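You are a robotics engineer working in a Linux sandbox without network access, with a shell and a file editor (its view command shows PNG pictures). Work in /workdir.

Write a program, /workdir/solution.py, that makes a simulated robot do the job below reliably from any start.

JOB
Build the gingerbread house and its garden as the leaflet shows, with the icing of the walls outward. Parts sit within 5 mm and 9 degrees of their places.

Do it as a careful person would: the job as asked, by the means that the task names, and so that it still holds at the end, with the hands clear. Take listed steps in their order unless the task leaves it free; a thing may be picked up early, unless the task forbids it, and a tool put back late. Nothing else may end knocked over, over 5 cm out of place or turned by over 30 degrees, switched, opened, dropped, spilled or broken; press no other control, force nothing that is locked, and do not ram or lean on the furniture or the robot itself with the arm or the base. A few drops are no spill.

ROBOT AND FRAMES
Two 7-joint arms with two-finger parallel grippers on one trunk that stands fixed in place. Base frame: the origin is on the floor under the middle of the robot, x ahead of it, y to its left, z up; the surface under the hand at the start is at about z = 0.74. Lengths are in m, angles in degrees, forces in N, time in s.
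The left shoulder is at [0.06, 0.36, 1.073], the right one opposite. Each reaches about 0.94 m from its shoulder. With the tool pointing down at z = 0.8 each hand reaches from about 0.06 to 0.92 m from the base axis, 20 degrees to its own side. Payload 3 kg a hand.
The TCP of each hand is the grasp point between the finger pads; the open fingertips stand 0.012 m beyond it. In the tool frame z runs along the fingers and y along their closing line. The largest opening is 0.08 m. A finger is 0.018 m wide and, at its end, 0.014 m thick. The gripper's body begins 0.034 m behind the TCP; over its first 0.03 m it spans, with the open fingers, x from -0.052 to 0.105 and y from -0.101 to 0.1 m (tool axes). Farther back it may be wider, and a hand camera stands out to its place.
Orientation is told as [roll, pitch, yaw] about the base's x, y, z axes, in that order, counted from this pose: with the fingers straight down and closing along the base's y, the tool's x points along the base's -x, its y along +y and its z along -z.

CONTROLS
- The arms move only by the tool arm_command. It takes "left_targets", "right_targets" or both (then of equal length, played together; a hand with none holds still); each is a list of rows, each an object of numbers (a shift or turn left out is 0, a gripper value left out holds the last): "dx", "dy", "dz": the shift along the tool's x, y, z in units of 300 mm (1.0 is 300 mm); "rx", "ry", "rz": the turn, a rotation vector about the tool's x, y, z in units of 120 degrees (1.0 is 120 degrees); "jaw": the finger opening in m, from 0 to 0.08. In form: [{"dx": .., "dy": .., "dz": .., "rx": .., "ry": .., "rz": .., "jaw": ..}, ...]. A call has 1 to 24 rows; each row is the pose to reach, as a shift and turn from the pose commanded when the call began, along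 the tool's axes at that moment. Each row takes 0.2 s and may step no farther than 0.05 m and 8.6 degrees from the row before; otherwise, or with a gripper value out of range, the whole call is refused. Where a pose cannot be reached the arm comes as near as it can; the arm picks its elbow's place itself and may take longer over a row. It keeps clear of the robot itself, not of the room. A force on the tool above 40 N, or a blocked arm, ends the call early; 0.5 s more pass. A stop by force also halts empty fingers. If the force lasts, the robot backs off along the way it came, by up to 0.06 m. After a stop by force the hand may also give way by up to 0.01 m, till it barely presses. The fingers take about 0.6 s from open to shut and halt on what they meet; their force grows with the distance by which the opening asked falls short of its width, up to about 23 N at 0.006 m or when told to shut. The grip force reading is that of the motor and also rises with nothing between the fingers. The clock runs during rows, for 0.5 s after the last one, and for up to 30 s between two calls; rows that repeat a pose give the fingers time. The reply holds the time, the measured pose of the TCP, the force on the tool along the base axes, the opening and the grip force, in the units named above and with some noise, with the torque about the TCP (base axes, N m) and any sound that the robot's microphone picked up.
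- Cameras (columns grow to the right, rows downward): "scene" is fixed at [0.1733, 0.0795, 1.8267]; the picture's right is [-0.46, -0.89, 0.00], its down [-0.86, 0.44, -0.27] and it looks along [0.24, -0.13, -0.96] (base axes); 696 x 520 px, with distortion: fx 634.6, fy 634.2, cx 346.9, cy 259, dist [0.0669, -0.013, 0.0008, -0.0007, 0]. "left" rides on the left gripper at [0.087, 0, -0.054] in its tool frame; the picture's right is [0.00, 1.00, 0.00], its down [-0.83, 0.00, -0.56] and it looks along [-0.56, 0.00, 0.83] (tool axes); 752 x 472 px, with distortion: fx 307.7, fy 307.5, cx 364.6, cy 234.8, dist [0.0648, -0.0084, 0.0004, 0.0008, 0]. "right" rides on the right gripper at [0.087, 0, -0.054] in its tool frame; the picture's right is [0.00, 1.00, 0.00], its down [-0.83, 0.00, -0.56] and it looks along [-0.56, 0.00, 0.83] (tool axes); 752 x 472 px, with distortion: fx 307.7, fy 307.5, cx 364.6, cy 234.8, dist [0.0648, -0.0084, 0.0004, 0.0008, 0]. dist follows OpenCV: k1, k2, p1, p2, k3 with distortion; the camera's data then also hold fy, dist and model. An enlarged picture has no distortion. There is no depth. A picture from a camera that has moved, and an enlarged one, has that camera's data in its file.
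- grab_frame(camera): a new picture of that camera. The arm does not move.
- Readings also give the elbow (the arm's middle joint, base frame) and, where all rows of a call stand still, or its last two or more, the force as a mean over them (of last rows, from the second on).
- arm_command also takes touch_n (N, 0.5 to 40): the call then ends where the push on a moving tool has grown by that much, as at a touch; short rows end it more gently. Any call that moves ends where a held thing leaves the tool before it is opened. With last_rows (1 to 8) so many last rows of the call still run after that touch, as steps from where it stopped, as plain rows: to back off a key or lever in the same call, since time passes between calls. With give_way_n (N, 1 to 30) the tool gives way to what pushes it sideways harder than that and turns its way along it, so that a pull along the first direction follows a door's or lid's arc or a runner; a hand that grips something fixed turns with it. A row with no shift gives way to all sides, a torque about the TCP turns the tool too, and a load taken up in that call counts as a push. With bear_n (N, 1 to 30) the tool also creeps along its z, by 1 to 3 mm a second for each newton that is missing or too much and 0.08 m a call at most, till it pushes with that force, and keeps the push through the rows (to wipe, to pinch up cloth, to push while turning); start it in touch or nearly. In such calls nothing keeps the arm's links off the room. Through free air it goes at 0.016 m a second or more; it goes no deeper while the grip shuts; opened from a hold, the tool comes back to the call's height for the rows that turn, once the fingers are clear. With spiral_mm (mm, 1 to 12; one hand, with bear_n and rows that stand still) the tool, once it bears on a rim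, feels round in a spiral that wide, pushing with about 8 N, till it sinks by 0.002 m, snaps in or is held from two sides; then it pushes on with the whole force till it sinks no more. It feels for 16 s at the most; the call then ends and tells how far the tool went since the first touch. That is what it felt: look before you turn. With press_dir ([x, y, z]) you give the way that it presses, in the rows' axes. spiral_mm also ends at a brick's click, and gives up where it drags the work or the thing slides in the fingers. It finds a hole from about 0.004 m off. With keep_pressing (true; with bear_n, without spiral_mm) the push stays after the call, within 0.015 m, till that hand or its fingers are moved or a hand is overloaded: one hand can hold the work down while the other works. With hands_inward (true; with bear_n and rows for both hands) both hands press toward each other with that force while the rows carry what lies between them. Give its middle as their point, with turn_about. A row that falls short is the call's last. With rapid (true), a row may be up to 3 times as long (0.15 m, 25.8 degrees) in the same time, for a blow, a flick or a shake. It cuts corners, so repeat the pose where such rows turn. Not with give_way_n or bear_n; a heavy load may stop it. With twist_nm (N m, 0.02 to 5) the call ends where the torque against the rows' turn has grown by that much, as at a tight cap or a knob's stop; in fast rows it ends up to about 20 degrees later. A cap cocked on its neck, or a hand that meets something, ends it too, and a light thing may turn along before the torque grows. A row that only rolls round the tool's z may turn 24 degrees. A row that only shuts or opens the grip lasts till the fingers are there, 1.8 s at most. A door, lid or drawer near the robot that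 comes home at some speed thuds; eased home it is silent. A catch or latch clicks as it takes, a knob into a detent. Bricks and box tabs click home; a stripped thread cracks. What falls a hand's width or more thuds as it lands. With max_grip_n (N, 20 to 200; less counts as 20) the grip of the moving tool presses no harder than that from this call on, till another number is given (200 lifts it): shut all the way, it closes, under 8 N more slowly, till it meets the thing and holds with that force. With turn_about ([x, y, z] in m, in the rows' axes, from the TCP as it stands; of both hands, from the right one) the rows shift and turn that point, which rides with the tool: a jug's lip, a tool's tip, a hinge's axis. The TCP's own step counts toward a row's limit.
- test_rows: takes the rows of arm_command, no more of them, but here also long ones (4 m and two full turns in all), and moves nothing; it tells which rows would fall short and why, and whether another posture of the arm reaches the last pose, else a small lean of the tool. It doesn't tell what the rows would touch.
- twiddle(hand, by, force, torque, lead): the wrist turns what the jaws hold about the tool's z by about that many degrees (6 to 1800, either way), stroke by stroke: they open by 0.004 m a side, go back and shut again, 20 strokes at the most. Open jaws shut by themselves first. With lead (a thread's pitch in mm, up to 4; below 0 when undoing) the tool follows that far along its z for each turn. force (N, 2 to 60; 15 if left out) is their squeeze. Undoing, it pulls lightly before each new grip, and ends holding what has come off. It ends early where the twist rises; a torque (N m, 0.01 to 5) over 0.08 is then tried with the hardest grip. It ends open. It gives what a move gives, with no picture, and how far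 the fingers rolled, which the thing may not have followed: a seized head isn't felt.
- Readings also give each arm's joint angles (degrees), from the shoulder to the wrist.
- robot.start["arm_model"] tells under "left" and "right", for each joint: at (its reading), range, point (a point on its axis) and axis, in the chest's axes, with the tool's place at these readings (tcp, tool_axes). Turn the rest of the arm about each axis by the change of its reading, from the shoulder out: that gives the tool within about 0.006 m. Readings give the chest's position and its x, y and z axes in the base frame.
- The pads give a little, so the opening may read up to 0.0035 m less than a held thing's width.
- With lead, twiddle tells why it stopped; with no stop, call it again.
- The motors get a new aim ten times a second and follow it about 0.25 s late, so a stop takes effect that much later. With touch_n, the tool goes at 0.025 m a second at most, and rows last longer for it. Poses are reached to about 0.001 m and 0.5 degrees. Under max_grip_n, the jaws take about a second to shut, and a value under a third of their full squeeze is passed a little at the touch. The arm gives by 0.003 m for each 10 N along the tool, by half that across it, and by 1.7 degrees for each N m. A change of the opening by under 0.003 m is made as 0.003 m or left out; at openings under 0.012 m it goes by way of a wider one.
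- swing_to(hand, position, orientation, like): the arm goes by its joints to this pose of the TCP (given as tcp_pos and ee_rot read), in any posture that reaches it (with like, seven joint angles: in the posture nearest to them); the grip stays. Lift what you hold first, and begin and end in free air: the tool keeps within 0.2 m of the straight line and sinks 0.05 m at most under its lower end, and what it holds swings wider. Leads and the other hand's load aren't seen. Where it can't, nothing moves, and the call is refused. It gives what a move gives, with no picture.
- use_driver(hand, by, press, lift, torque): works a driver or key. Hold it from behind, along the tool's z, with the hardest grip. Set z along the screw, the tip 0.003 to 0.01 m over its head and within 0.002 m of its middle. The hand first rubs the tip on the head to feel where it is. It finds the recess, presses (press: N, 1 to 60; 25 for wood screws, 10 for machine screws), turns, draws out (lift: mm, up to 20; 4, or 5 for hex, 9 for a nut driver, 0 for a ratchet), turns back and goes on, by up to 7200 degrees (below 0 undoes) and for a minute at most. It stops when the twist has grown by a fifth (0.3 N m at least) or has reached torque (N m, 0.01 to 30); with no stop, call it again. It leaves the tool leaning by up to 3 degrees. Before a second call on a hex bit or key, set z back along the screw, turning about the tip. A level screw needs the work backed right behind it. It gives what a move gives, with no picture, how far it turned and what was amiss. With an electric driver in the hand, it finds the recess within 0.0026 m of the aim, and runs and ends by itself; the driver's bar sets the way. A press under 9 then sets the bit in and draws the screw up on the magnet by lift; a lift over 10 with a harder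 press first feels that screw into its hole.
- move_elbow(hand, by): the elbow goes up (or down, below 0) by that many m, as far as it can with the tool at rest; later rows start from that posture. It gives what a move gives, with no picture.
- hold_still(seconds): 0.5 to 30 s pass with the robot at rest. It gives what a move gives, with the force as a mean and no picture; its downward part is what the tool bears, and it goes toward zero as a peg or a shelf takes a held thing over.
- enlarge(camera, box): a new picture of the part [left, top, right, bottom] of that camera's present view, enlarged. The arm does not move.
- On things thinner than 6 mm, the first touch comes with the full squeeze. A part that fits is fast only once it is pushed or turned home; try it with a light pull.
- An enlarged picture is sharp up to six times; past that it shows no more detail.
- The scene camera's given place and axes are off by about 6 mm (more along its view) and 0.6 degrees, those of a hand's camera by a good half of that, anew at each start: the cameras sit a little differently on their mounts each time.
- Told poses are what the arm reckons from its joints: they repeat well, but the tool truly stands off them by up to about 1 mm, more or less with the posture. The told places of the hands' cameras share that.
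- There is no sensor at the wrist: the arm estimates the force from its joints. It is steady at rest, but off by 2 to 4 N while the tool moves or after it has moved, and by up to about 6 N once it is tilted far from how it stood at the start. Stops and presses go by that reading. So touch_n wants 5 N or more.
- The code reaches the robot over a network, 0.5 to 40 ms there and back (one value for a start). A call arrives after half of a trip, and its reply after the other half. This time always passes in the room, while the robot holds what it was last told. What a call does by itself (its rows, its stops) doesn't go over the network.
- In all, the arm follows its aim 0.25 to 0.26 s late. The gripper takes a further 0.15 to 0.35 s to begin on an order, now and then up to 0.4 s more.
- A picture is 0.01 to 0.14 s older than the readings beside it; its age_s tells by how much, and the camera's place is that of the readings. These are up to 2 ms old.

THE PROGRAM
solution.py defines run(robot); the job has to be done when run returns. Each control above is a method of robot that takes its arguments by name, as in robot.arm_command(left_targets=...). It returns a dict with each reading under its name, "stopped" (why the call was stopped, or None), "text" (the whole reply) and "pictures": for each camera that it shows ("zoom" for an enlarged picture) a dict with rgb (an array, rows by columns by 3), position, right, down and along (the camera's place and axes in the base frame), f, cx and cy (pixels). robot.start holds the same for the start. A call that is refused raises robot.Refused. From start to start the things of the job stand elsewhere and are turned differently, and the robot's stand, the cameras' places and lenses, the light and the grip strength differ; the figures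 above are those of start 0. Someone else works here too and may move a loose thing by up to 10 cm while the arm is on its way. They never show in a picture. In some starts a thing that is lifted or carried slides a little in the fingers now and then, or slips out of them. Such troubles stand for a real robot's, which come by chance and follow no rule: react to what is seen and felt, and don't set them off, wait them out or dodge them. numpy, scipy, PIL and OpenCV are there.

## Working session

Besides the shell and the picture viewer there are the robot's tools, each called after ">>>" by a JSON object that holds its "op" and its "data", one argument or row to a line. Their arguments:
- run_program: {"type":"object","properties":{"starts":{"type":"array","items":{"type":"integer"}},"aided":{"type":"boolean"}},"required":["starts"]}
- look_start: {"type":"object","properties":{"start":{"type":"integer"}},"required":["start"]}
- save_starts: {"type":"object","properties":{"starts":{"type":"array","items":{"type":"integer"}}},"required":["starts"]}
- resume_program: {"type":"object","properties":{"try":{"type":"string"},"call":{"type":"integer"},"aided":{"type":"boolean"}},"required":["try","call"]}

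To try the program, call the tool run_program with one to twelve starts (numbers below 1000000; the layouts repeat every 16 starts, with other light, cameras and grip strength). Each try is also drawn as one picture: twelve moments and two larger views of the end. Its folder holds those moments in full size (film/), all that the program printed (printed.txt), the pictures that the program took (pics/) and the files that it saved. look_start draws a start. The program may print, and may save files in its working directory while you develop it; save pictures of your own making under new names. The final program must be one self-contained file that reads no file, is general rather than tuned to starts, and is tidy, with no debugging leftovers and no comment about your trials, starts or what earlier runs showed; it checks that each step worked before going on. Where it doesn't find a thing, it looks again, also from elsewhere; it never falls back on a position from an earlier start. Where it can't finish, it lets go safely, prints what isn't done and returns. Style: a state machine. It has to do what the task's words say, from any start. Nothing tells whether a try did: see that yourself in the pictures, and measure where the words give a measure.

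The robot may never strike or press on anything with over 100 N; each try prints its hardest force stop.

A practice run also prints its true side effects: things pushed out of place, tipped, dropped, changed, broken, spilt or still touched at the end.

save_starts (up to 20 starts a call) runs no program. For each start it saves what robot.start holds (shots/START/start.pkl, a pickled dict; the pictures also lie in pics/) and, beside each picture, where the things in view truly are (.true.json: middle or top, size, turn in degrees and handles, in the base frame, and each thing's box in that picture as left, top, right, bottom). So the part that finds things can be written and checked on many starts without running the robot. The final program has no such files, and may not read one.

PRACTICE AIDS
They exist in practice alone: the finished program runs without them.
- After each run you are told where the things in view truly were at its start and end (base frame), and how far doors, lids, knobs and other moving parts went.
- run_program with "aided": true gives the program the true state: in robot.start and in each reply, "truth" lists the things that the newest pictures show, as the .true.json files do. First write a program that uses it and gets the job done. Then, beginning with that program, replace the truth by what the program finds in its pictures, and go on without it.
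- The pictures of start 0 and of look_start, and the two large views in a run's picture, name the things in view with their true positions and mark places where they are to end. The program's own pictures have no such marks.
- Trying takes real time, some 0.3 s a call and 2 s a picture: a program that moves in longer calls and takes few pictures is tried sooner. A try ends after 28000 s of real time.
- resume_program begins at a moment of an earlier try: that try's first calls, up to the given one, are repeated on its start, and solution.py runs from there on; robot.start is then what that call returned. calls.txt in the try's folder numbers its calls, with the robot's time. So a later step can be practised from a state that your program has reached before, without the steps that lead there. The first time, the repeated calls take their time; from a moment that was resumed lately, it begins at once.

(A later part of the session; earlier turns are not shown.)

```bash
cd /workdir/dev/src; cat 65_world.py
```

```text
# ---------------------------------------------------------------------------------------- world

class World:
    """What is believed about the things on the table, and the looks that keep the belief true."""

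    TABLE = ((150, 950), (-750, 750))
    OVERLOOKS = ((480, 240, 1120), (400, 300, 1200), (560, 200, 1180))
    GAUGE_VIEWS = ((0, 0), (45, 39), (-45, 44), (-135, 34), (-90, 4), (-90, 35), (90, 30))
    STANDING = (1.5, 1.5, 0.5, 1.5, 1.0, 1.5)

    def __init__(self, rig):
        self.rig, self.arms = rig, rig.arms
        self.base, self.rack, self.board = self.slabs = [Body(BASE), Body(RACK), Body(BOARD)]
        self.parts, self.leaflets, self.table = [], [], 740.0

    def scene(self, *without):
        return [body for body in self.slabs + self.parts if body.pose is not None and body not in without]

    def waiting(self):
        """The parts that are in sight, not held and not yet built in."""
        return [part for part in self.scene(*self.slabs, *(arm.load for arm in self.arms)) if part.step is None]

    def floor(self, points):
        return ground(points, self.slabs, self.table)

    def relief(self, *without, extra=()):
        beside = [] if self.rack.pose is None else [Body(NEIGHBOURS, self.rack.pose)]
        return Relief([*self.scene(*without), *self.leaflets, *beside, *extra], self.table)

    def planner(self, arm):
        return Planner(arm, self.relief(arm.load))

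    def nearest_arms(self, point):
        return self.arms if point[1] > self.base.centre[1] else self.arms[::-1]

    def shift(self, slab, pose):
        """Believes the slab to be at the pose, with all that stands in it."""
        for part in self.scene(*self.slabs):
            if part.slab is slab:
                part.pose = pose @ inverse(slab.pose) @ part.pose
        slab.pose = pose

    def park(self, arm):
        """Takes the arm out of the way, up and to its own side; the other one first if that is the only way."""
        for mover in (arm, arm.other, arm):
            rest = frame((350, 540 * mover.side, 1120), rz=20 * mover.side) @ DOWN
            if (norm(offset(mover.tool, rest)) < 20 or self.planner(mover).go(rest)) and mover is arm:
                return
        raise Setback(f"no free way for the {arm.name} arm")

    def bring(self, arm, tool, joints):
        """Travels with an arm, after taking the other one away if it stands in the way."""
        planner = self.planner(arm)
        if planner.slack(joints[None], True).any() or not planner.way(arm.joints, joints):
            self.park(arm.other)
        if not planner.visit([(tool, joints)]):
            self.park(arm.other)
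            if not planner.go(tool):
                raise Setback(f"no free way for the {arm.name} arm")

    def overlook(self):
        """Views from high above, and the rough poses of the base, the rack and the board in them."""
        views, known = [], self.base.pose is not None
        yaws = heading(self.base.pose[:3, 0]) + np.arange(-45, 46, 3) if known else range(0, 360, 3)
        for x, y, z in self.OVERLOOKS:
            for arm in self.arms:
                self.planner(arm).go(frame((x, y * arm.side, z), ry=20) @ DOWN)
            views += [arm.look() for arm in self.arms]
            base = match_template(views, WHITE, self.table + BASE_HEIGHT, slab_template(BASE), self.TABLE, 4, yaws)
            trays = match_template(views, WOOD | GINGER, self.table + TRAY_HEIGHT, slab_template(RACK), self.TABLE, 4,
                                   range(-180, 0, 3), 2)
            found = base + sorted(trays, key=lambda peak: -peak[1][1, 3])
            if min(score for score, _ in found) > (0.15 if known else 0.3):
                return views, [fit(Body(slab.shape, pose), views, [], SLIDING, (12, 6, 4)).pose
                               for slab, (_, pose) in zip(self.slabs, found)]
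        raise Setback("the base, the rack and the board were not all found")

    def recheck(self):
        """Looks whether the base, the rack or the board has been moved, and follows it.  Returns whether one has."""
        moves = [(slab, pose) for slab, pose in zip(self.slabs, self.overlook()[1])
                 if norm(offset(slab.pose, pose) / (6, 6, 20, 9, 9, 2.5)) > 1]
        for slab, pose in moves:
            self.shift(slab, pose)
        for slab, _ in moves:
            self.sweep(slab, self.waiting())
        return bool(moves)

    def gauge(self, arm):
        """Views of the empty base from several sides, each with the base's fit in it."""
        shots, planner = [], self.planner(arm)
        for yaw, slant in self.GAUGE_VIEWS:
            tool = planner.aimed(self.base.pose[:3, 3], 270, yaw * arm.side, slant)
            if len(shots) < 5 and planner.go(tool):
                view = arm.look()
                found = fit(self.base, [view], [], (10, 10, 8, 0.7, 0.7, 3), (12, 6, 3))
                found = fit(Body(BASE, found.pose), [view], [], FREE, (2, 1.5))
                if found.quality > 0.4:
                    shots.append((view, found))
        if len(shots) < 3:
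            raise Setback(f"the {arm.name} camera did not see the base well")
        return shots

    def survey(self):
        """Finds the slabs, calibrates the cameras on the base and then finds the leaflets and the parts."""
        self.parts = []
        views, (self.base.pose, self.rack.pose, self.board.pose) = self.overlook()
        views = dict(zip(views, itertools.cycle(self.arms)))
        back = moved(self.base.pose, BASE.corners)[:, 0].max()
        self.leaflets = [Body(LEAFLET, frame((back + 20, y, self.table), rz=-90)) for y in (-460, 0, 460)]
        shots = []
        for arm in self.arms[::-1]:
            self.park(arm.other)
            shots += [(arm, view, found) for view, found in self.gauge(arm)]
        mounts, shifts, self.base.pose = calibrate([(self.arms.index(arm), view.pose, found) for arm, view, found in shots],
                                                   self.base.pose)
        self.table = self.base.pose[2, 3] - BASE_HEIGHT
        self.rack.pose[2, 3] = self.board.pose[2, 3] = self.table + TRAY_HEIGHT
        views.update({view: arm for arm, view, _ in shots})
        for arm, mount, shift in zip(self.arms, mounts, shifts):
            whites = [view.tint(moved(found.pose, BASE.core * (1, 1, 0))) for by, view, found in shots if by is arm]
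            gain = 1 / np.median(whites, 0)
            arm.mount, arm.shift, arm.gain = arm.mount @ mount, arm.shift + shift, arm.gain * gain
            for view in (view for view, by in views.items() if by is arm):
                view.pose, view.rgb, view.maps = shifted(view.pose @ mount, shift), view.rgb * np.float32(gain), {}
        peaks = match_template(list(views), WHITE, self.table, leaflet_template, ((back - 40, 1000), (-700, 900)), 4,
                               range(-130, -50, 2), 2)
        self.leaflets = [Body(LEAFLET, pose) for score, pose in peaks if score > 0.55] or self.leaflets
        for slab, kit in ((self.rack, RACK_PARTS), (self.board, BOARD_PARTS)):
            self.parts += [Part(kind, None if home is None else slab, None if home is None else slab.pose @ home)
                           for kind, home in kit]
        self.sweep(self.rack, self.parts[:len(RACK_PARTS)])
        self.sweep(self.board, self.parts[len(RACK_PARTS):])

    def sweep(self, slab, parts, aside=(0, 0, 0)):
        """Looks over a slab, or beside it, from three sides, and finds the parts anew."""
        middle = slab.pose[:3, 3] + (-20, 25 * (slab is self.board), 0) + aside
        points = middle + box((-120, 0, 120), (-150, 0, 150), (25,))
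        views = self.views_of(points, self.scene(), 3, (320,), (5, 30), None)
        self.follow(slab, views, 0 if slab is not self.base else 1)
        self.locate(parts, views, middle)

    def locate(self, parts, views, middle):
        """Checks the parts against the views, and searches round the middle for those that are not where they were."""
        for part in parts:
            if part.pose is not None and sum(view.sees(part.marks, self.scene(part), 8).mean() for view in views) > 1.2:
                found = self.fit_part(part, views)
                if found.quality > (0.25 if part.slab else 0.5):
                    part.pose = found.pose
                else:
                    part.pose = part.slab = None
        top = 130 if norm(middle - self.base.centre) < 100 else 80
        area = np.r_[middle[:2] - 260, self.table + 3], np.r_[middle[:2] + 260, self.table + top]
        for part in parts * 2:
            if part.pose is None:
                self.find(part, views, area)
        for part in parts:
            if part.pose is not None:
                self.face(part, views)

    def vacancies(self, kind):
        """The empty places that are meant for parts of a kind, each as its slab and the pose of a part in it."""
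        taken = [part.pose[:3, 3] for part in self.scene(*self.slabs) if part.kind is kind]
        kits = (self.rack, RACK_PARTS), (self.board, BOARD_PARTS), (self.base, [step[:2] for step in STEPS])
        places = [(slab, slab.pose @ home) for slab, kit in kits for owner, home in kit if owner is kind and home is not None]
        return [(slab, pose) for slab, pose in places if all(norm(place - pose[:3, 3]) > 10 for place in taken)]

    def find(self, part, views, area):
        """Looks for a lost part in the empty places that are meant for it, and then all over the area."""
        scene = self.scene()
        for slab, pose in self.vacancies(part.kind):
            found = self.fit_part(Part(part.kind, slab, pose), views)
            if found.quality > 0.55:
                part.pose, part.slab = found.pose, slab
                return
        for found in Search(part.kind, views, scene, self.floor).fits(area)[:3]:
            if found.quality > 0.55 and distance_to(scene, moved(found.pose, part.shape.centre)[None]) > 0:
                part.pose = found.pose
                part.pose = self.fit_part(part, views).pose
                part.slab = self.holder(part)
                return

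    def holder(self, part):
        """The slab in which the part stands, or None."""
        if part.kind.depth > 10 and part.pose[2, 2] > 0.97:
            for slab in self.slabs:
                foot = moved(inverse(slab.pose), part.foot)
                if foot[2] < -7 and (np.abs(foot[:2]) < slab.shape.corners[:, :2].max(0) - 8).all():
                    return slab
        return None

    def face(self, part, views):
        """Believes a wall to be turned round if the views show its icing on the other side."""
        if part.shape in (GABLE, WALL):
            front, back = (sum(view.icing(Body(part.shape, part.pose @ spin), self.scene(part)) for view in views)
                           for spin in part.shape.spins)
            if back > front + 15:
                part.pose = part.pose @ HALF_TURN

    def fit_part(self, part, views):
        """The fit of a part near where it is believed to be, standing in its hole or lying loose."""
        if part.slab is None:
            return refine(part.kind, part.pose, views, self.scene(part), self.floor)
        if not part.kind.depth:
            return self.judge(part, views)
        spread = self.STANDING if part.shape.colours[0] == GINGER else (1.5, 1.5, 0.7, 3, 3, 20)
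        return fit(part, views, self.scene(part), spread, axes=part.mouth)

    def gather(self, views, count, middle, radius, distances, slants, worth, witness=None):
        """Adds views of a place until there are count of them, each from the viewpoint that is then worth most.

        They are taken by the nearer arm if it can, or else by the witness, a planner for the arm that holds nothing.
        """
        for arm in [witness.arm] if witness else sorted(self.nearest_arms(middle), key=lambda arm: bool(arm.load)):
            if len(views) < count and not witness:
                self.park(arm.other)
            planner = witness or self.planner(arm)
            while len(views) < count and planner.visit(planner.viewpoints(middle, distances, slants, worth)):
                views.append(arm.look(middle if radius else None, radius))

    def views_of(self, points, scene, count, distances, slants, radius):
        """Views that show most of the points, from different sides."""
        views, middle = [], points.mean(0)

        def worth(camera):
            apart = min([angle(middle - camera.origin, middle - view.origin) for view in views], default=0)
            return 4 * camera.sees(points, scene, 8).mean() + 2 * ramp(apart, 0, 60)

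        self.gather(views, count, middle, radius, distances, slants, worth)
        if len(views) < 2:
            raise Setback("a place cannot be looked at")
        return views

    def study(self, part):
        """Close views of a part from different sides."""
        return self.views_of(part.marks, self.scene(part), 2, (210, 270), (15, 35, 50), part.shape.radius + 25)

    def examine(self, part, view, witness=None):
        """Two views, corrected by the base, that add most to what a given view tells about a part; and that view."""
        views, scene, point, told = [view] if view else [], self.scene(part) + self.leaflets, part.foot, {}

        def worth(camera):
            told.update({seen: seen.information(part, scene, point) for seen in views if seen not in told})
            known = np.diag([3.0, 3, 3, 6, 6, 6]) ** 2
            known = inverse(inverse(known) + sum(told.values()) + camera.information(part, scene, point))
            return -1.5 * np.log(np.diag(known) @ (1, 1, 0.4, 0.1, 0.1, 0.05 * (len(part.kind.spins) <= 2)))

        stations = ((300, 380, 460), (45, 57, 68)) if witness else ((230, 300), (20, 40, 58))
        self.gather(views, len(views) + 2, (part.centre + point) / 2, part.shape.radius + 45, *stations, worth, witness)
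        for seen in views[bool(view):]:
            self.anchor(seen, point)
        return views[::-1]

    def anchor(self, view, point):
        """Corrects the view's pose by the base as it shows round a point, and returns the correction."""
        found = fit(self.base, [view], self.scene(self.base), (1, 1, 0.7, 0.03, 0.03, 0.15), (3, 2, 1.5), frame(point))
        correction = self.base.pose @ inverse(found.pose)
        view.pose = correction @ view.pose
        return correction

    def follow(self, slab, views, least=1):
        """Follows a slab that was pushed a little, by more than least.  Returns whether the views show it there."""
        found = fit(slab, views, self.scene(slab), (5, 5, 0.7, 0.03, 0.03, 1.5), (10, 5, 2.5, 1.5))
        change, quality = offset(slab.pose, found.pose), found.quality if len(views) > 1 else found.last
        if quality > 0.4 and max(norm(change[:2]) / 2, abs(change[5]) / 0.8) > least:
            self.shift(slab, slab.pose @ frame((*change[:2], 0), rz=change[5]))
        return quality > 0.4

    def judge(self, part, views):
        """The fit of a part that should be built in."""
        if part.pegged:
            return fit_either(part, views, self.scene(part), (0.5, 0.5, 1, 1.5, 1.5, 3), (0.7, 0.7, 4, 6, 6, 10), 0.05, part.mouth)
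        return fit_either(part, views, self.scene(part), (0.7, 0.7, 1, 0.8, 0.8, 1.2), (3, 3, 4, 5, 5, 6),
                          0.2 if part.shape.radius < 20 else 0.08)

    def in_place(self, pose, step, strict):
        """Whether a part at the pose has done the step; strictly, with a margin for the errors of the eye."""
        place = self.base.pose @ step.goal
        shift, turn = difference(step.kind.shape, pose, place)
        return ((shift < 3.8 and turn < 6 if strict else shift < 5 and turn < 9)
                and (len(step.kind.spins) > 1 or pose[:3, 1] @ place[:3, 1] > 0))


class Strategy:
    """Decides by which arm and grip a part is moved, and where it is laid down in between if one grip will not do."""

    def __init__(self, world):
        self.world = world

    def goal(self, step):
        base = self.world.base
        return Target(base.pose @ shifted(step.goal, (step.aside, 0, 0)), base, step.kind.depth, step.kind.drops, step)

    def planners(self, part, relief):
        return [Planner(arm, relief) for arm in self.world.nearest_arms(part.centre)]

    @staticmethod
    def cheapest(planners, kind, pickings, target, bound=np.inf):
        """The best plan of the nearer arm, unless the other has a much better one; or None."""
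        plan = planners[0].plan(kind, pickings, target, bound)
        if not plan or plan.cost > 5:
            return planners[1].plan(kind, pickings, target, plan.cost - 1.5 if plan else bound) or plan
        return plan

    def direct(self, part, target):
        """The plan for bringing the part to the target with one grip, or None."""
        planners = self.planners(part, self.world.relief(part))
        return self.cheapest(planners, part.kind, planners[0].pickings(part), target)

    def shelves(self, part, rest, shun):
        """Targets at which the part could be set on the board, the roomiest first; shun is a part to keep away from."""
        board, others = self.world.board, [other for other in self.world.waiting() if other is not part]
        spots = moved(board.pose, box(range(-90, 91, 15), range(-120, 121, 15), (0,)))
        room = np.full(len(spots), 100.0)
        for other in others:
            tall = other is shun or other.marks[:, 2].max() > board.pose[2, 3] + 35
            room = np.minimum(room, norm(spots[:, None, :2] - other.marks[:, :2]).min(1) - 40 * tall)
        room -= norm(spots - board.centre) / 5
        relief, rest = self.world.relief(part), shifted(rest, -moved(rest, part.shape.centre) * (1, 1, 0))
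        yaws, used = range(0, 360, 360 if len(part.kind.spins) > 2 and rest[2, 2] > 0.99 else 45), []
        for spot in spots[np.argsort(-room)]:
            if len(used) < 4 and all(norm(spot - other) >= 55 for other in used):
                poses = np.array([frame(spot, rz=heading(board.pose[:3, 0]) + yaw) @ rest for yaw in yaws])
                points = moved(poses, part.shape.skin)
                fits = ((np.abs(moved(inverse(board.pose), points)[..., :2]) < (112, 147)).all((1, 2))
                        & (relief.clearance(points + 9 * UP) >= 8))
                used += [spot] * bool(fits.any())
                yield from map(Target, poses[fits])

    def detour(self, part, target, shun, bound):
        """The plan for setting the part down so that it is easy to bring to the target from there; or None.

        It is set on the board or, if it is pegged and due, stood in its own hole at another turn.
        Where no stage leads on at once, it may still be worth bringing the part out into the open.
        """
        planners, best = self.planners(part, self.world.relief(part)), None
        pickings = planners[0].pickings(part)
        dead_end = 30 if shun or not part.slab else np.inf
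        for rank, rest in enumerate([part.kind.rests[0], *part.kind.slants] if pickings else ()):
            stages = list(self.shelves(part, rest, shun))
            if part.pegged and not shun and not part.slab:
                stages += [Target(target.pose @ frame(rz=yaw), target.slab, target.depth, target.drops)
                           for yaw in range(45, 360 // len(part.kind.spins), 45)]
            for stage in stages:
                plan = self.cheapest(planners, part.kind, pickings, stage, bound)
                if not plan or (best and bound < 30 and best.cost < plan.cost + 0.5 and not stage.slab
                                and norm(best.target.pose[:3, 3] - stage.pose[:3, 3]) > 50):
                    continue
                onward = planners[0].pickings(Part(part.kind, stage.slab, stage.pose))
                onward = self.cheapest(planners, part.kind, onward, target, bound - plan.cost)
                total = plan.cost + (onward.cost if onward else dead_end + 4 * rank)
                if total < bound:
                    bound, best = total, plan
            if best and bound < 30:
                break
        return best

    def relay(self, part, target):
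        """The plans of two hands: one lifts a fallen plate and offers it upright, the other takes it on.  Or None."""
        world, relief, relays = self.world, self.world.relief(part), []
        for giver in self.planners(part, relief):
            taker = Planner(giver.arm.other, relief)
            slab = world.rack if taker.arm.side > 0 else world.board
            for (hold, stances), yaw in itertools.product(giver.pickings(part), range(0, 360, 30)):
                pose = frame((*slab.centre[:2], world.table + 230), rz=yaw)
                tool = pose @ hold.tool
                if tool[1, 2] * taker.arm.side < 0.8 or tool[2, 0] > 0:
                    continue
                pick, posture = giver.best_stance(stances), giver.posture(tool)
                if pick and posture:
                    beside = Planner(taker.arm, Relief(hand_bodies(tool, hold.width), world.table))
                    if onward := taker.plan(part.kind, beside.pickings(Part(part.kind, slab, pose)), target):
                        cost = hold.cost + pick.cost + posture[0] / 2 + onward.cost
                        relays.append(Plan(cost, giver.arm, hold, pick, target, Relay(tool, posture[1], onward)))
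        return min(relays, key=lambda plan: plan.cost, default=None)

    def within_reach(self, part, *without, extra=(), bound=11):
        """Whether the part could be gripped, with some things taken away and others added."""
        planners = self.planners(part, self.world.relief(part, *without, extra=extra))
        return any(planner.best_stance(stances, bound - hold.cost)
                   for hold, stances in planners[0].pickings(part) for planner in planners)

    def obstacle(self, part):
        """The loose or pegged part that has to be moved before this one can be gripped or else shoved; or None."""
        near = sorted((other for other in self.world.waiting()
                       if other is not part and other.detours < 2 and other.slab is not self.world.rack),
                      key=lambda other: norm(other.centre - part.centre) + 100 * (other.kind is CANDY_CANE))[:5]
        for frees, counts in ((self.within_reach, (1, 2, 3)), (self.shove, (0, 1))):
            for group in itertools.chain(*(itertools.combinations(near, count) for count in counts)):
                if frees(part, *group):
                    return next((other for other in group if self.within_reach(other)), None)
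        return None

    def shove(self, part, *without):
        """The arm, the stance and the shift by which shut fingers can push a part to where it can be gripped; or None.

        The part is taken to slide on the ground, and to turn the more the farther off its middle it is pushed.
        """
        if part.slab:
            return None
        world, body, skin = self.world, moved(part.pose, part.shape.pieces[0]), moved(part.pose, part.shape.skin)
        around, relief = world.relief(*without), world.relief(part, *without)
        middle, inertia = np.r_[body.mean(0)[:2], world.floor(body.mean(0))], body[:, :2].var(0).sum() / 3
        front = min(middle[0], *(moved(slab.pose, slab.shape.corners)[:, 0].min() for slab in world.slabs))
        yaws = [heading(part.pose[:3, 2]) + yaw for yaw in range(0, 360, 90 if part.kind is SUGAR_STICK else 45)]
        yaws += [heading(slab.pose[:3, 0]) + yaw for slab in world.slabs for yaw in range(0, 360, 90)
                 if norm(slab.centre - middle) < 220 and part.kind is not SUGAR_STICK]
        pushes = []
        for yaw, aside in itertools.product(yaws, (0, 6, -6, 42, -42)):
            track = frame(middle, rz=yaw)
            met = moved(inverse(track), skin)
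            met = met[np.abs(met[:, 1] - aside) < 9]
            if len(met) > 3:
                rear, lever = met[met[:, 0] < met[:, 0].min() + 1, :2].mean(0)
                lever *= abs(lever) > 8
                tools = np.array([track @ frame((rear - 4 - half, aside, 14.2), rz=turn + flip) @ DOWN
                                  for half, turn in ((9, 0), (14.5, 90)) for flip in (0, 180)])
                pushes += [(track[:3, 0], lever, tools[free]) for free in [around.hand_clearance(tools, 0) >= 1.5] if free.any()]
        for distance, (way, lever, tools) in itertools.product((12, 24, 40, 60, 85, 115, 150), pushes):
            travel = np.linspace(0, distance, 8) / (lever ** 2 + inertia)
            poses = np.array([frame(middle + inertia * share * way, rz=-np.degrees(lever * share)) @ frame(-middle) @ part.pose
                              for share in travel])
            end = poses[-1] @ inverse(part.pose) @ frame(middle)
            if (abs(lever * travel[-1]) > 0.8 or end[0, 3] < front - 1 or abs(world.floor(end[:3, 3]) - middle[2]) > 1
                    or relief.clearance(moved(poses, part.shape.core) + UP, 0.6).min() <= 0):
                continue
            room = np.min([relief.hand_clearance(shifted(tools, share * way), 0) for share in np.linspace(0, distance + 4, 8)], 0)
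            if room.max() >= 1.5 and self.within_reach(Part(part.kind, None, poses[-1]), part, *without, bound=9):
                stances = [Stance(tightness(room[k]), tools[k], 0, 0, None) for k in np.argsort(-room)]
                for planner in self.planners(part, relief):
                    if stance := planner.best_stance(stances):
                        return Shove(planner.arm, stance, (distance + 4) * way, poses[-1])
        return None

    def endangered(self, step):
        """A loose part that would be hard to grip once the step is done, or None."""
        loose = [part for part in self.world.waiting() if not part.slab]
        built = Body(step.kind.shape, self.goal(step).pose)
        for part, bound in itertools.product(loose, (7, 11)):
            if (part.kind is not step.kind and not part.detours and norm(part.centre - built.centre) < 220
                    and not self.within_reach(part, *loose, extra=[built], bound=bound)
                    and self.within_reach(part, *loose, bound=bound)):
                return part
        return None
```

```bash
cd /workdir/dev/src; cat 70_job.py
```

```text
# ------------------------------------------------------------------------------------------ job

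State = Enum("State", "SURVEY NEXT CHOOSE SEARCH STUDY PLAN SHOVE PICK HAND_OVER CARRY ALIGN MEASURE SEAT RELEASE "
                      "VERIFY INSPECT RECOVER LET_GO PARK DONE")


class Job:
    """The state machine.  Each state is a method that returns the next state or raises a Setback."""

    PATIENCE = 12
    SLIP_TURNS = (-32, -17, 17, 32)

    def __init__(self, robot):
        self.world = World(Rig(robot))
        self.strategy = Strategy(self.world)
        self.surveyed, self.inspections = False, 0
        # The present step: the part that it needs, and the part that is being moved for it.
        self.step, self.setbacks, self.searches, self.redone = None, 0, 0, 0
        self.needed = self.part = self.last_seen = None
        # The present move: its plan, where the part came from, and how it is being set down.
        self.route = self.origin = self.arm = self.wide = None
        self.stance = self.seat_pose = self.height = None
        self.drift, self.seatings, self.measures, self.short = np.eye(4), 0, 0, 0.0
        self.hold_doubted = self.witnessed = self.base_checked = False

    def run(self):
        state = State.SURVEY
        while state is not State.DONE:
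            try:
                state = getattr(self, state.name.lower())()
            except Setback as setback:
                print(f"{self.step.kind.name if self.step else 'table'}, {state.name.lower()}: {setback}")
                self.setbacks += 1
                following = State.RECOVER if self.setbacks < self.PATIENCE + 3 else State.LET_GO
                state = {State.LET_GO: State.PARK, State.PARK: State.DONE}.get(state, following)
        for step in self.steps_left():
            print(f"Not done: {step.kind.name}")

    def steps_left(self):
        return [step for step in STEPS if not any(part.step is step for part in self.world.parts)]

    def candidates(self):
        return [part for part in self.world.parts if part.kind is self.step.kind and part.step is None]

    @property
    def strict(self):
        """Whether a part that is only just within its bounds is still worth seating anew."""
        return self.redone < 4 and self.setbacks < 7

    # Finding out what to do.

    def survey(self):
        self.world.survey()
        self.surveyed = True
        return State.NEXT

    def next(self):
        left = self.steps_left()
        self.step, self.last_seen = left[0] if left else None, None
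        self.setbacks = self.searches = self.redone = 0
        for arm in self.world.arms:
            arm.mishaps = []
        return State.CHOOSE if left else State.INSPECT

    def choose(self):
        """Of the parts that would do for the step, takes the easiest; but first one that the step would wall in."""
        parts = [part for part in self.candidates() if part.pose is not None]
        if self.setbacks >= self.PATIENCE:
            return State.PARK
        if len(parts) < sum(step.kind is self.step.kind for step in self.steps_left()) and not (parts and self.searches):
            return State.SEARCH
        goal = self.strategy.goal(self.step)

        def effort(part):
            if norm(part.pose[:3, 3] - goal.pose[:3, 3]) < 45:
                return 0
            plan = self.strategy.direct(part, goal)
            return plan.cost if plan else 99 + part.detours // 3 - part.centre[2] / 100 - part.pose[2, 2]

        self.needed = min(parts, key=effort) if len(parts) > 1 else parts[0]
        self.part = self.strategy.endangered(self.step) or self.needed
        return State.PLAN if self.part.slab is self.world.rack else State.STUDY

    def search(self):
        """Looks for the step's parts, first where one was last seen and then farther and farther from there."""
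        world, from_rack = self.world, any(self.step.kind is kind for kind, _ in RACK_PARTS)
        near = self.last_seen if self.last_seen is not None else (world.rack if from_rack else world.board).centre
        places = [(slab, np.array((x, 0, 0))) for slab in world.slabs for x in (0, 150, -150)]
        places += [(world.board, np.array((0, -170, 0))), (world.rack, np.array((0, 170, 0)))]
        places.sort(key=lambda place: norm(place[0].centre + place[1] - near) + norm(place[1]))
        slab, aside = places[self.searches % len(places)]
        self.searches += 1
        if self.searches == 2:
            world.recheck()
        world.sweep(slab, [part for part in world.parts if part in world.waiting() or part in self.candidates()], aside)
        if all(part.pose is None for part in self.candidates()):
            raise Setback("not found")
        return State.CHOOSE

    def study(self):
        """Looks closely at the chosen part, to know just how it lies."""
        part = self.part
        self.last_seen = part.centre
        views = self.world.study(part)
        found = self.world.fit_part(part, views)
        if found.quality > (0.35 if part.slab else 0.55):
            part.pose = found.pose
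            self.world.face(part, views)
            return State.PLAN
        self.setbacks += 0.5
        if self.world.recheck():
            return State.CHOOSE
        part.pose = part.slab = None
        return State.SEARCH

    def plan(self):
        """Plans to bring the part to its place, to set it down in a better way first or to clear what hinders it."""
        part, strategy, due = self.part, self.strategy, self.part is self.needed
        if due and self.world.in_place(part.pose, self.step, self.strict):
            part.slab, part.step = self.world.base, self.step
            return State.NEXT
        goal = strategy.goal(next(step for step in self.steps_left() if step.kind is part.kind))
        self.route = strategy.direct(part, goal) if due else None
        if due and not self.route and part.kind.rests is LYING_PLATE:
            self.route = strategy.relay(part, goal)
        elif part.detours < 7 and (not self.route or self.route.cost > 9):
            bound = self.route.cost + 1 if self.route else np.inf
            self.route = strategy.detour(part, goal, None if due else self.needed, bound) or self.route
        if self.route:
            return State.PICK
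        if not due:
            part.detours += 1
            return State.CHOOSE
        if strategy.within_reach(part):
            raise Setback("no grip would bring the part to its place")
        self.part = strategy.obstacle(part) or part
        return State.SHOVE if self.part is part else State.STUDY

    # Moving a part.

    def approach(self, arm, stance, opening):
        """Brings the hand over the part and looks at it once more.  Returns the tool's pose for it, None if it is gone."""
        world, part = self.world, self.part
        self.arm, self.wide, self.height, self.last_seen = arm, opening, None, part.centre
        arm.mishaps.append(stance.tool)
        arm.grip(opening)
        above = raised(backed_off(stance.tool), 35)
        joints = arm.chain.follow(stance.joints, above)
        world.bring(arm, above, stance.joints if joints is None else joints)
        view = arm.look(part.centre, part.shape.radius + 15)
        found = fit(part, [view], world.scene(part), (1, 1, 0.3, 0.3, 0.3, 1), (4, 2.5, 1.5), frame(part.centre))
        if found.quality < 0.4 and view.fill(part, world.scene(part))[1] > 0.25:
            self.setbacks += 1
            return None
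        return shifted(stance.tool, (found.quality > 0.4) * (moved(found.pose, part.shape.centre) - part.centre))

    def shove(self):
        """Pushes a part that lies too tight for the fingers to where there is room."""
        shove = self.strategy.shove(self.part)
        if not shove:
            raise Setback("no grip would do")
        arm, tool = shove.arm, self.approach(shove.arm, shove.stance, 0)
        if tool is not None:
            arm.move(raised(tool, 18), 5, touch=10)
            arm.move(tool, 2.5, touch=7)
            arm.glide(shifted(tool, shove.shift), 4, touch=7)
            if norm((arm.tool - tool)[:3, 3]) > norm(shove.shift) / 2:
                self.part.pose = shove.outcome
            arm.move(shifted(arm.tool, -3 * unit(shove.shift)), 3)
            arm.move(raised(arm.tool, 45), 5)
            self.setbacks += 1
        return State.STUDY if self.setbacks < self.PATIENCE else State.PARK

    def grasp(self, arm, hold):
        """Closes the fingers on the part, which then is the arm's load."""
        part = self.part
        arm.pinch(hold.width)
        if not (arm.gripping() and -5.5 < arm.opening - hold.width < 2.5 and arm.opening > 2):
            raise Setback(f"the fingers closed to {arm.opening:.0f} mm")
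        part.shape = part.kind.shape.squashed(hold.tool[:3, 1], min((arm.opening + 0.3 + arm.squeeze / 50) / hold.width, 1))
        arm.load, arm.held, self.seatings, self.drift = part, inverse(hold.tool), 0, np.eye(4)

    def pick(self):
        """Grips the part and lifts it."""
        part, (_, arm, hold, stance, target, relay) = self.part, self.route
        tool = self.approach(arm, stance, hold.width + 2 * stance.gap)
        if tool is None:
            return State.STUDY if self.setbacks < self.PATIENCE else State.PARK
        arm.move(backed_off(tool), 5, touch=10)
        arm.move(tool, 2.5, touch=8)
        self.grasp(arm, hold)
        arm.mishaps.pop()
        self.hold_doubted, self.base_checked = part.pegged and target.depth > 0, False
        self.origin = Target(part.pose, part.slab, part.kind.depth * bool(part.slab), RETURN_DROPS)
        way, part.slab = part.pose[:3, 2] if self.origin.depth else UP, None
        arm.move(shifted(arm.tool, way * 25), 4)
        return State.HAND_OVER if relay else State.CARRY

    def hand_over(self):
        """Holds the part upright in the air, and takes it over from above with the other hand."""
        world, part, giver, (offer, posture, onward) = self.world, self.part, self.arm, self.route.relay
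        taker, tool, wide = onward.arm, onward.pick.tool, onward.hold.width + 28
        self.seatings += 2
        self.check_hold()
        world.park(taker)
        world.bring(giver, offer, posture)
        self.check_hold()
        taker.grip(wide)
        joints = taker.chain.follow(onward.pick.joints, raised(tool, 200))
        if joints is None or not world.planner(taker).visit([(raised(tool, 200), joints)]):
            raise Setback("the hands cannot meet")
        try:
            taker.move(raised(tool, 50), 15)
            taker.move(tool, 2.5, touch=8)
            self.grasp(taker, onward.hold)
        except Setback:
            taker.grip(wide)
            taker.move(raised(tool, 200))
            raise
        slab, pose = world.vacancies(part.kind)[0]
        self.arm, self.route, self.origin = taker, onward, Target(pose, slab, part.kind.depth, RETURN_DROPS)
        giver.load, self.hold_doubted = None, True
        giver.grip(self.wide)
        giver.move(giver.tool @ frame((0, 0, -60)), 5)
        taker.move(raised(taker.tool, 150))
        return State.CARRY

    def check_hold(self):
        if not self.arm.gripping():
            raise Setback("the part slipped out of the fingers")
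        self.part.pose = self.drift @ self.arm.tool @ self.arm.held
        self.last_seen = self.part.centre

    def tool_at(self, height, askew=False):
        """Where the tool has to be told to go for the held part to stand at a height over its place."""
        middle = frame(self.seat_pose[:3, 3])
        pose = raised(middle @ frame(rz=askew * self.route.target.turn) @ inverse(middle) @ self.seat_pose, height)
        return inverse(self.drift) @ pose @ inverse(self.arm.held)

    def carry(self):
        """Brings the part over its place, to where it hangs clear of all round it."""
        world, arm, part, target = self.world, self.arm, self.part, self.route.target
        self.drift, self.measures, self.witnessed = np.eye(4), 0, False
        self.check_hold()
        planner = world.planner(arm)
        self.stance = planner.best_stance(planner.placings(part.kind, inverse(arm.held), self.route.hold.width, target))
        if not self.stance:
            self.seatings += 5
            raise Setback("the part cannot be set down with this grip")
        self.seat_pose, self.wide = self.stance.tool @ arm.held, self.route.hold.width + 2 * self.stance.gap
        heights = np.arange(target.depth + 12, 150, 4)
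        poses = np.array([self.tool_at(height, True) @ arm.held for height in heights])
        self.height = heights[np.argmax(planner.relief.clearance(moved(poses, part.kind.shape.skin)) >= 7)]
        above = self.tool_at(self.height, True)
        self.seatings += 2
        arm.mishaps.append(self.stance.tool)
        if norm(offset(arm.tool, above)) < 25:
            arm.move(above, 4, touch=10)
        else:
            joints = arm.chain.follow(self.stance.joints, above)
            world.bring(arm, above, self.stance.joints if joints is None else joints)
        arm.mishaps.pop()
        self.seatings -= 2
        return State.ALIGN

    # Setting a part down.

    def look_at_place(self):
        """The view from the hand.  On the base, it tells how far the hand truly stands off its told pose."""
        world, view, before = self.world, self.arm.look(), self.world.base.pose
        if self.route.target.slab is world.base and angle(view.origin - self.route.target.mouth, UP) < 70:
            if world.follow(world.base, [view]):
                self.seat_pose = world.base.pose @ inverse(before) @ self.seat_pose
                self.drift = world.anchor(view, self.seat_pose[:3, 3])
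            elif not self.base_checked:
                self.base_checked = not world.recheck()
                raise Setback("the base was not seen in its place")
        return view

    def looks_at_place(self):
        """The same, after the view of the other hand if that still stands by as a witness."""
        views = [self.look_at_place()]
        if self.witnessed:
            place = moved(self.seat_pose, self.part.shape.centre)
            views.insert(0, self.arm.other.look(place, self.part.shape.radius + 55))
            self.world.anchor(views[0], place)
        return views

    def has_turned(self, views, margin):
        """Whether the views show the part to have turned in the fingers, as clearly as the margin asks."""
        self.check_hold()
        part, tool, scene = self.part, self.drift @ self.arm.tool, self.world.scene(self.part)
        believed = fit(part, views, scene, (0.5, 0.4, 0.5, 0.4, 0.6, 0.4), (2.5, 1.5), tool)
        rival = max((fit(Body(part.shape, tool @ frame(ry=turn) @ self.arm.held), views, scene, (1, 0.3, 1, 0.4, 4, 0.4),
                         (5, 3, 1.5), tool) for turn in self.SLIP_TURNS), key=lambda found: found.quality * found.support)
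        return (rival.quality > believed.quality + margin and rival.support > (1 + margin) * believed.support + 20 * margin
                and difference(part.kind.shape, rival.pose, part.pose)[1] > 8)

    def align(self):
        """Checks the part against its place, and lowers it to just over the mouth."""
        depth = self.route.target.depth
        self.check_hold()
        if (self.has_turned([self.look_at_place()], 0.2 if self.measures else 0.08) or self.hold_doubted) and self.measures < 2:
            return State.MEASURE
        if self.height < depth + 25:
            return State.SEAT
        self.arm.move(self.tool_at(self.height - 4, True), 3, touch=8)
        self.height = depth + 12
        self.arm.move(self.tool_at(self.height, True), 2.5, touch=7)
        return State.ALIGN

    def measure(self):
        """Finds how the part sits in the fingers, with the other hand's camera looking at it from the side."""
        world, arm, part = self.world, self.arm, self.part
        self.height = max(self.height, self.route.target.depth + 32)
        arm.move(self.tool_at(self.height, True), 5, touch=10)
        view = self.look_at_place()
        self.check_hold()
        witness, tool = world.planner(arm.other), self.drift @ arm.tool
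        witness.others = np.array([arm.joints, self.stance.joints])
        views = world.examine(part, view, witness)
        guesses = [(0, part.pose), (0.06, raised(part.pose, -7))]
        guesses += [(0.08, tool @ frame(ry=turn) @ arm.held) for turn in self.SLIP_TURNS]
        spread = np.array([2, 0.6, 2, 2.5, 5, 2.5]) * (1 if len(views) > 1 else 0.3)
        fits = [(fit(Body(part.shape, pose), views, world.scene(part), spread, (6, 4, 2.5, 1.5), tool), doubt)
                for doubt, pose in guesses]
        found = max(fits, key=lambda pair: pair[0].quality - pair[1] * (1 + 20 / (pair[0].support + 1)))[0]
        if found.quality > 0.35:
            arm.held = inverse(tool) @ found.pose
        self.hold_doubted, self.witnessed, self.measures = False, len(views) > 1, self.measures + 1
        return State.ALIGN

    def seat(self):
        """Lowers the part gently into its place; after two misses, each time a little to another side."""
        arm, target, drop = self.arm, self.route.target, self.stance.drop
        self.seatings += 1
        if self.seatings > 2:
            self.drift = shifted(self.drift, 1.4 * frame(rz=120 * self.seatings)[:3, 0])
        self.hold_doubted = True
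        if target.turn:
            arm.move(self.tool_at(self.height - 2), 2, touch=10)
        arm.move(self.tool_at(max(target.depth, drop) + 5), 2, touch=7)
        goal = self.tool_at(drop)
        if not arm.glide(goal, 1.5, 7, self.tool_at(max(target.depth, drop) + 3)) and arm.tool[2, 3] > goal[2, 3] + 2:
            arm.glide(goal, 1.0, 9)
        self.check_hold()
        self.short = arm.tool[2, 3] - goal[2, 3]
        if self.short > np.clip(target.depth - 5.5 - drop, 2.5 if target.slab else 7, 8):
            raise Setback(f"the part was held up {self.short:.0f} mm over its place")
        if target.depth and self.seatings < 4 and self.has_turned(self.looks_at_place(), 0.2):
            raise Setback("the part has turned in the fingers")
        return State.RELEASE

    def open_and_rise(self):
        arm = self.arm
        if arm.load:
            arm.load.shape, arm.load = arm.load.kind.shape, None
        arm.grip(self.wide)
        arm.move(backed_off(arm.tool), 5)
        arm.move(raised(arm.tool, 35), 10)

    def release(self):
        """Lets go.  The lollipop is first leaned on the rim of its wide hole, so that it does not topple across it."""
        arm, part, target = self.arm, self.part, self.route.target
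        if part.kind is LOLLY and target.step:
            arm.glide(shifted(arm.tool, 3.3 * unit(np.cross(arm.tool[:3, 1], UP))), 1.2)
        part.pose, part.slab, part.detours = self.seat_pose, target.slab, part.detours + (not target.step)
        self.open_and_rise()
        return State.VERIFY if target.step else State.CHOOSE

    def verify(self):
        """Checks that the part sits in its place: from the hands as they stand and, in any doubt, from the side."""
        world, part = self.world, self.part
        views = self.looks_at_place()
        part.pose = shifted(self.seat_pose, -self.step.aside * world.base.pose[:3, 0])
        found, bar = world.judge(part, views), 0.6
        if found.quality < bar or self.short > 2 or not world.in_place(found.pose, self.step, True):
            found = world.judge(part, world.examine(part, views[-1]))
            bar = 0.45 if self.short > 2 else 0.2 if part.kind.depth > 10 else 0.38
        if found.quality < bar or not world.in_place(found.pose, self.step, self.strict):
            self.redone += 1
            self.condemn(part, found)
            raise Setback("the part does not sit in its place")
        part.pose, part.step = found.pose, self.step
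        return State.NEXT

    def condemn(self, part, found):
        """Takes back the belief that the part is built in."""
        near = norm(found.pose[:3, 3] - part.pose[:3, 3]) < 12 and part.kind.depth > 10
        part.pose, part.slab, part.step = found.pose if found.quality > 0.4 else None, part.slab if near else None, None

    def inspect(self):
        """Looks over the whole house, and does again what is no longer in its place."""
        world = self.world
        self.inspections += 1
        if self.inspections > 3:
            return State.PARK
        points = np.vstack([part.marks[::8] for part in world.parts])
        views = world.views_of(points, world.scene(), 4, (300,), (30, 50), None)
        if not world.follow(world.base, views) and world.recheck():
            return State.INSPECT
        for view in views:
            world.anchor(view, world.base.centre)
        for part in world.parts:
            found = world.judge(part, views)
            if found.quality < 0.45 or not world.in_place(found.pose, part.step, False):
                closer = world.examine(part, None)
                found = world.judge(part, closer)
                missing = any(fill < 0.4 and shown > 0.3 for fill, shown in (view.fill(part, world.scene(part))
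                                                                             for view in closer))
                if missing or (found.quality > 0.5 and not world.in_place(found.pose, part.step, False)):
                    print(f"{part.kind.name}: no longer in its place")
                    self.condemn(part, found)
        return State.NEXT if self.steps_left() else State.PARK

    # When things go wrong, and at the end.

    def recover(self):
        """After a setback: tries again with the part if it is still held, or puts it back; else begins the step anew."""
        arm = self.arm
        if not self.surveyed:
            return State.SURVEY if self.setbacks < 3 else State.PARK
        if arm and arm.load and arm.gripping():
            if self.height and norm((arm.tool @ arm.held - self.seat_pose)[:2, 3]) < 15:
                arm.move(raised(arm.tool, max(self.tool_at(self.height)[2, 3] - arm.tool[2, 3], 0)), 3)
            if self.route.target is not self.origin and (self.seatings >= 5 or self.setbacks >= self.PATIENCE):
                arm.mishaps.append(self.route.pick.tool)
                self.route, self.seatings = self.route._replace(target=self.origin, relay=None), 0
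            return State.HAND_OVER if self.route.relay else State.CARRY
        if arm and arm.load:
            self.part.pose = None
        if arm and (arm.load or arm.tool[2, 3] < self.world.table + 160):
            self.open_and_rise()
        return State.CHOOSE if self.step else State.INSPECT

    def let_go(self):
        """Lowers what is still held until it touches something, and leaves it there."""
        if self.arm and self.arm.load:
            self.arm.glide(raised(self.arm.tool, self.world.table + 15 - self.arm.tool[2, 3]), 3, touch=6)
            self.open_and_rise()
        return State.PARK

    def park(self):
        for arm in self.world.arms:
            self.world.park(arm)
        return State.DONE


def run(robot):
    Job(robot).run()
```

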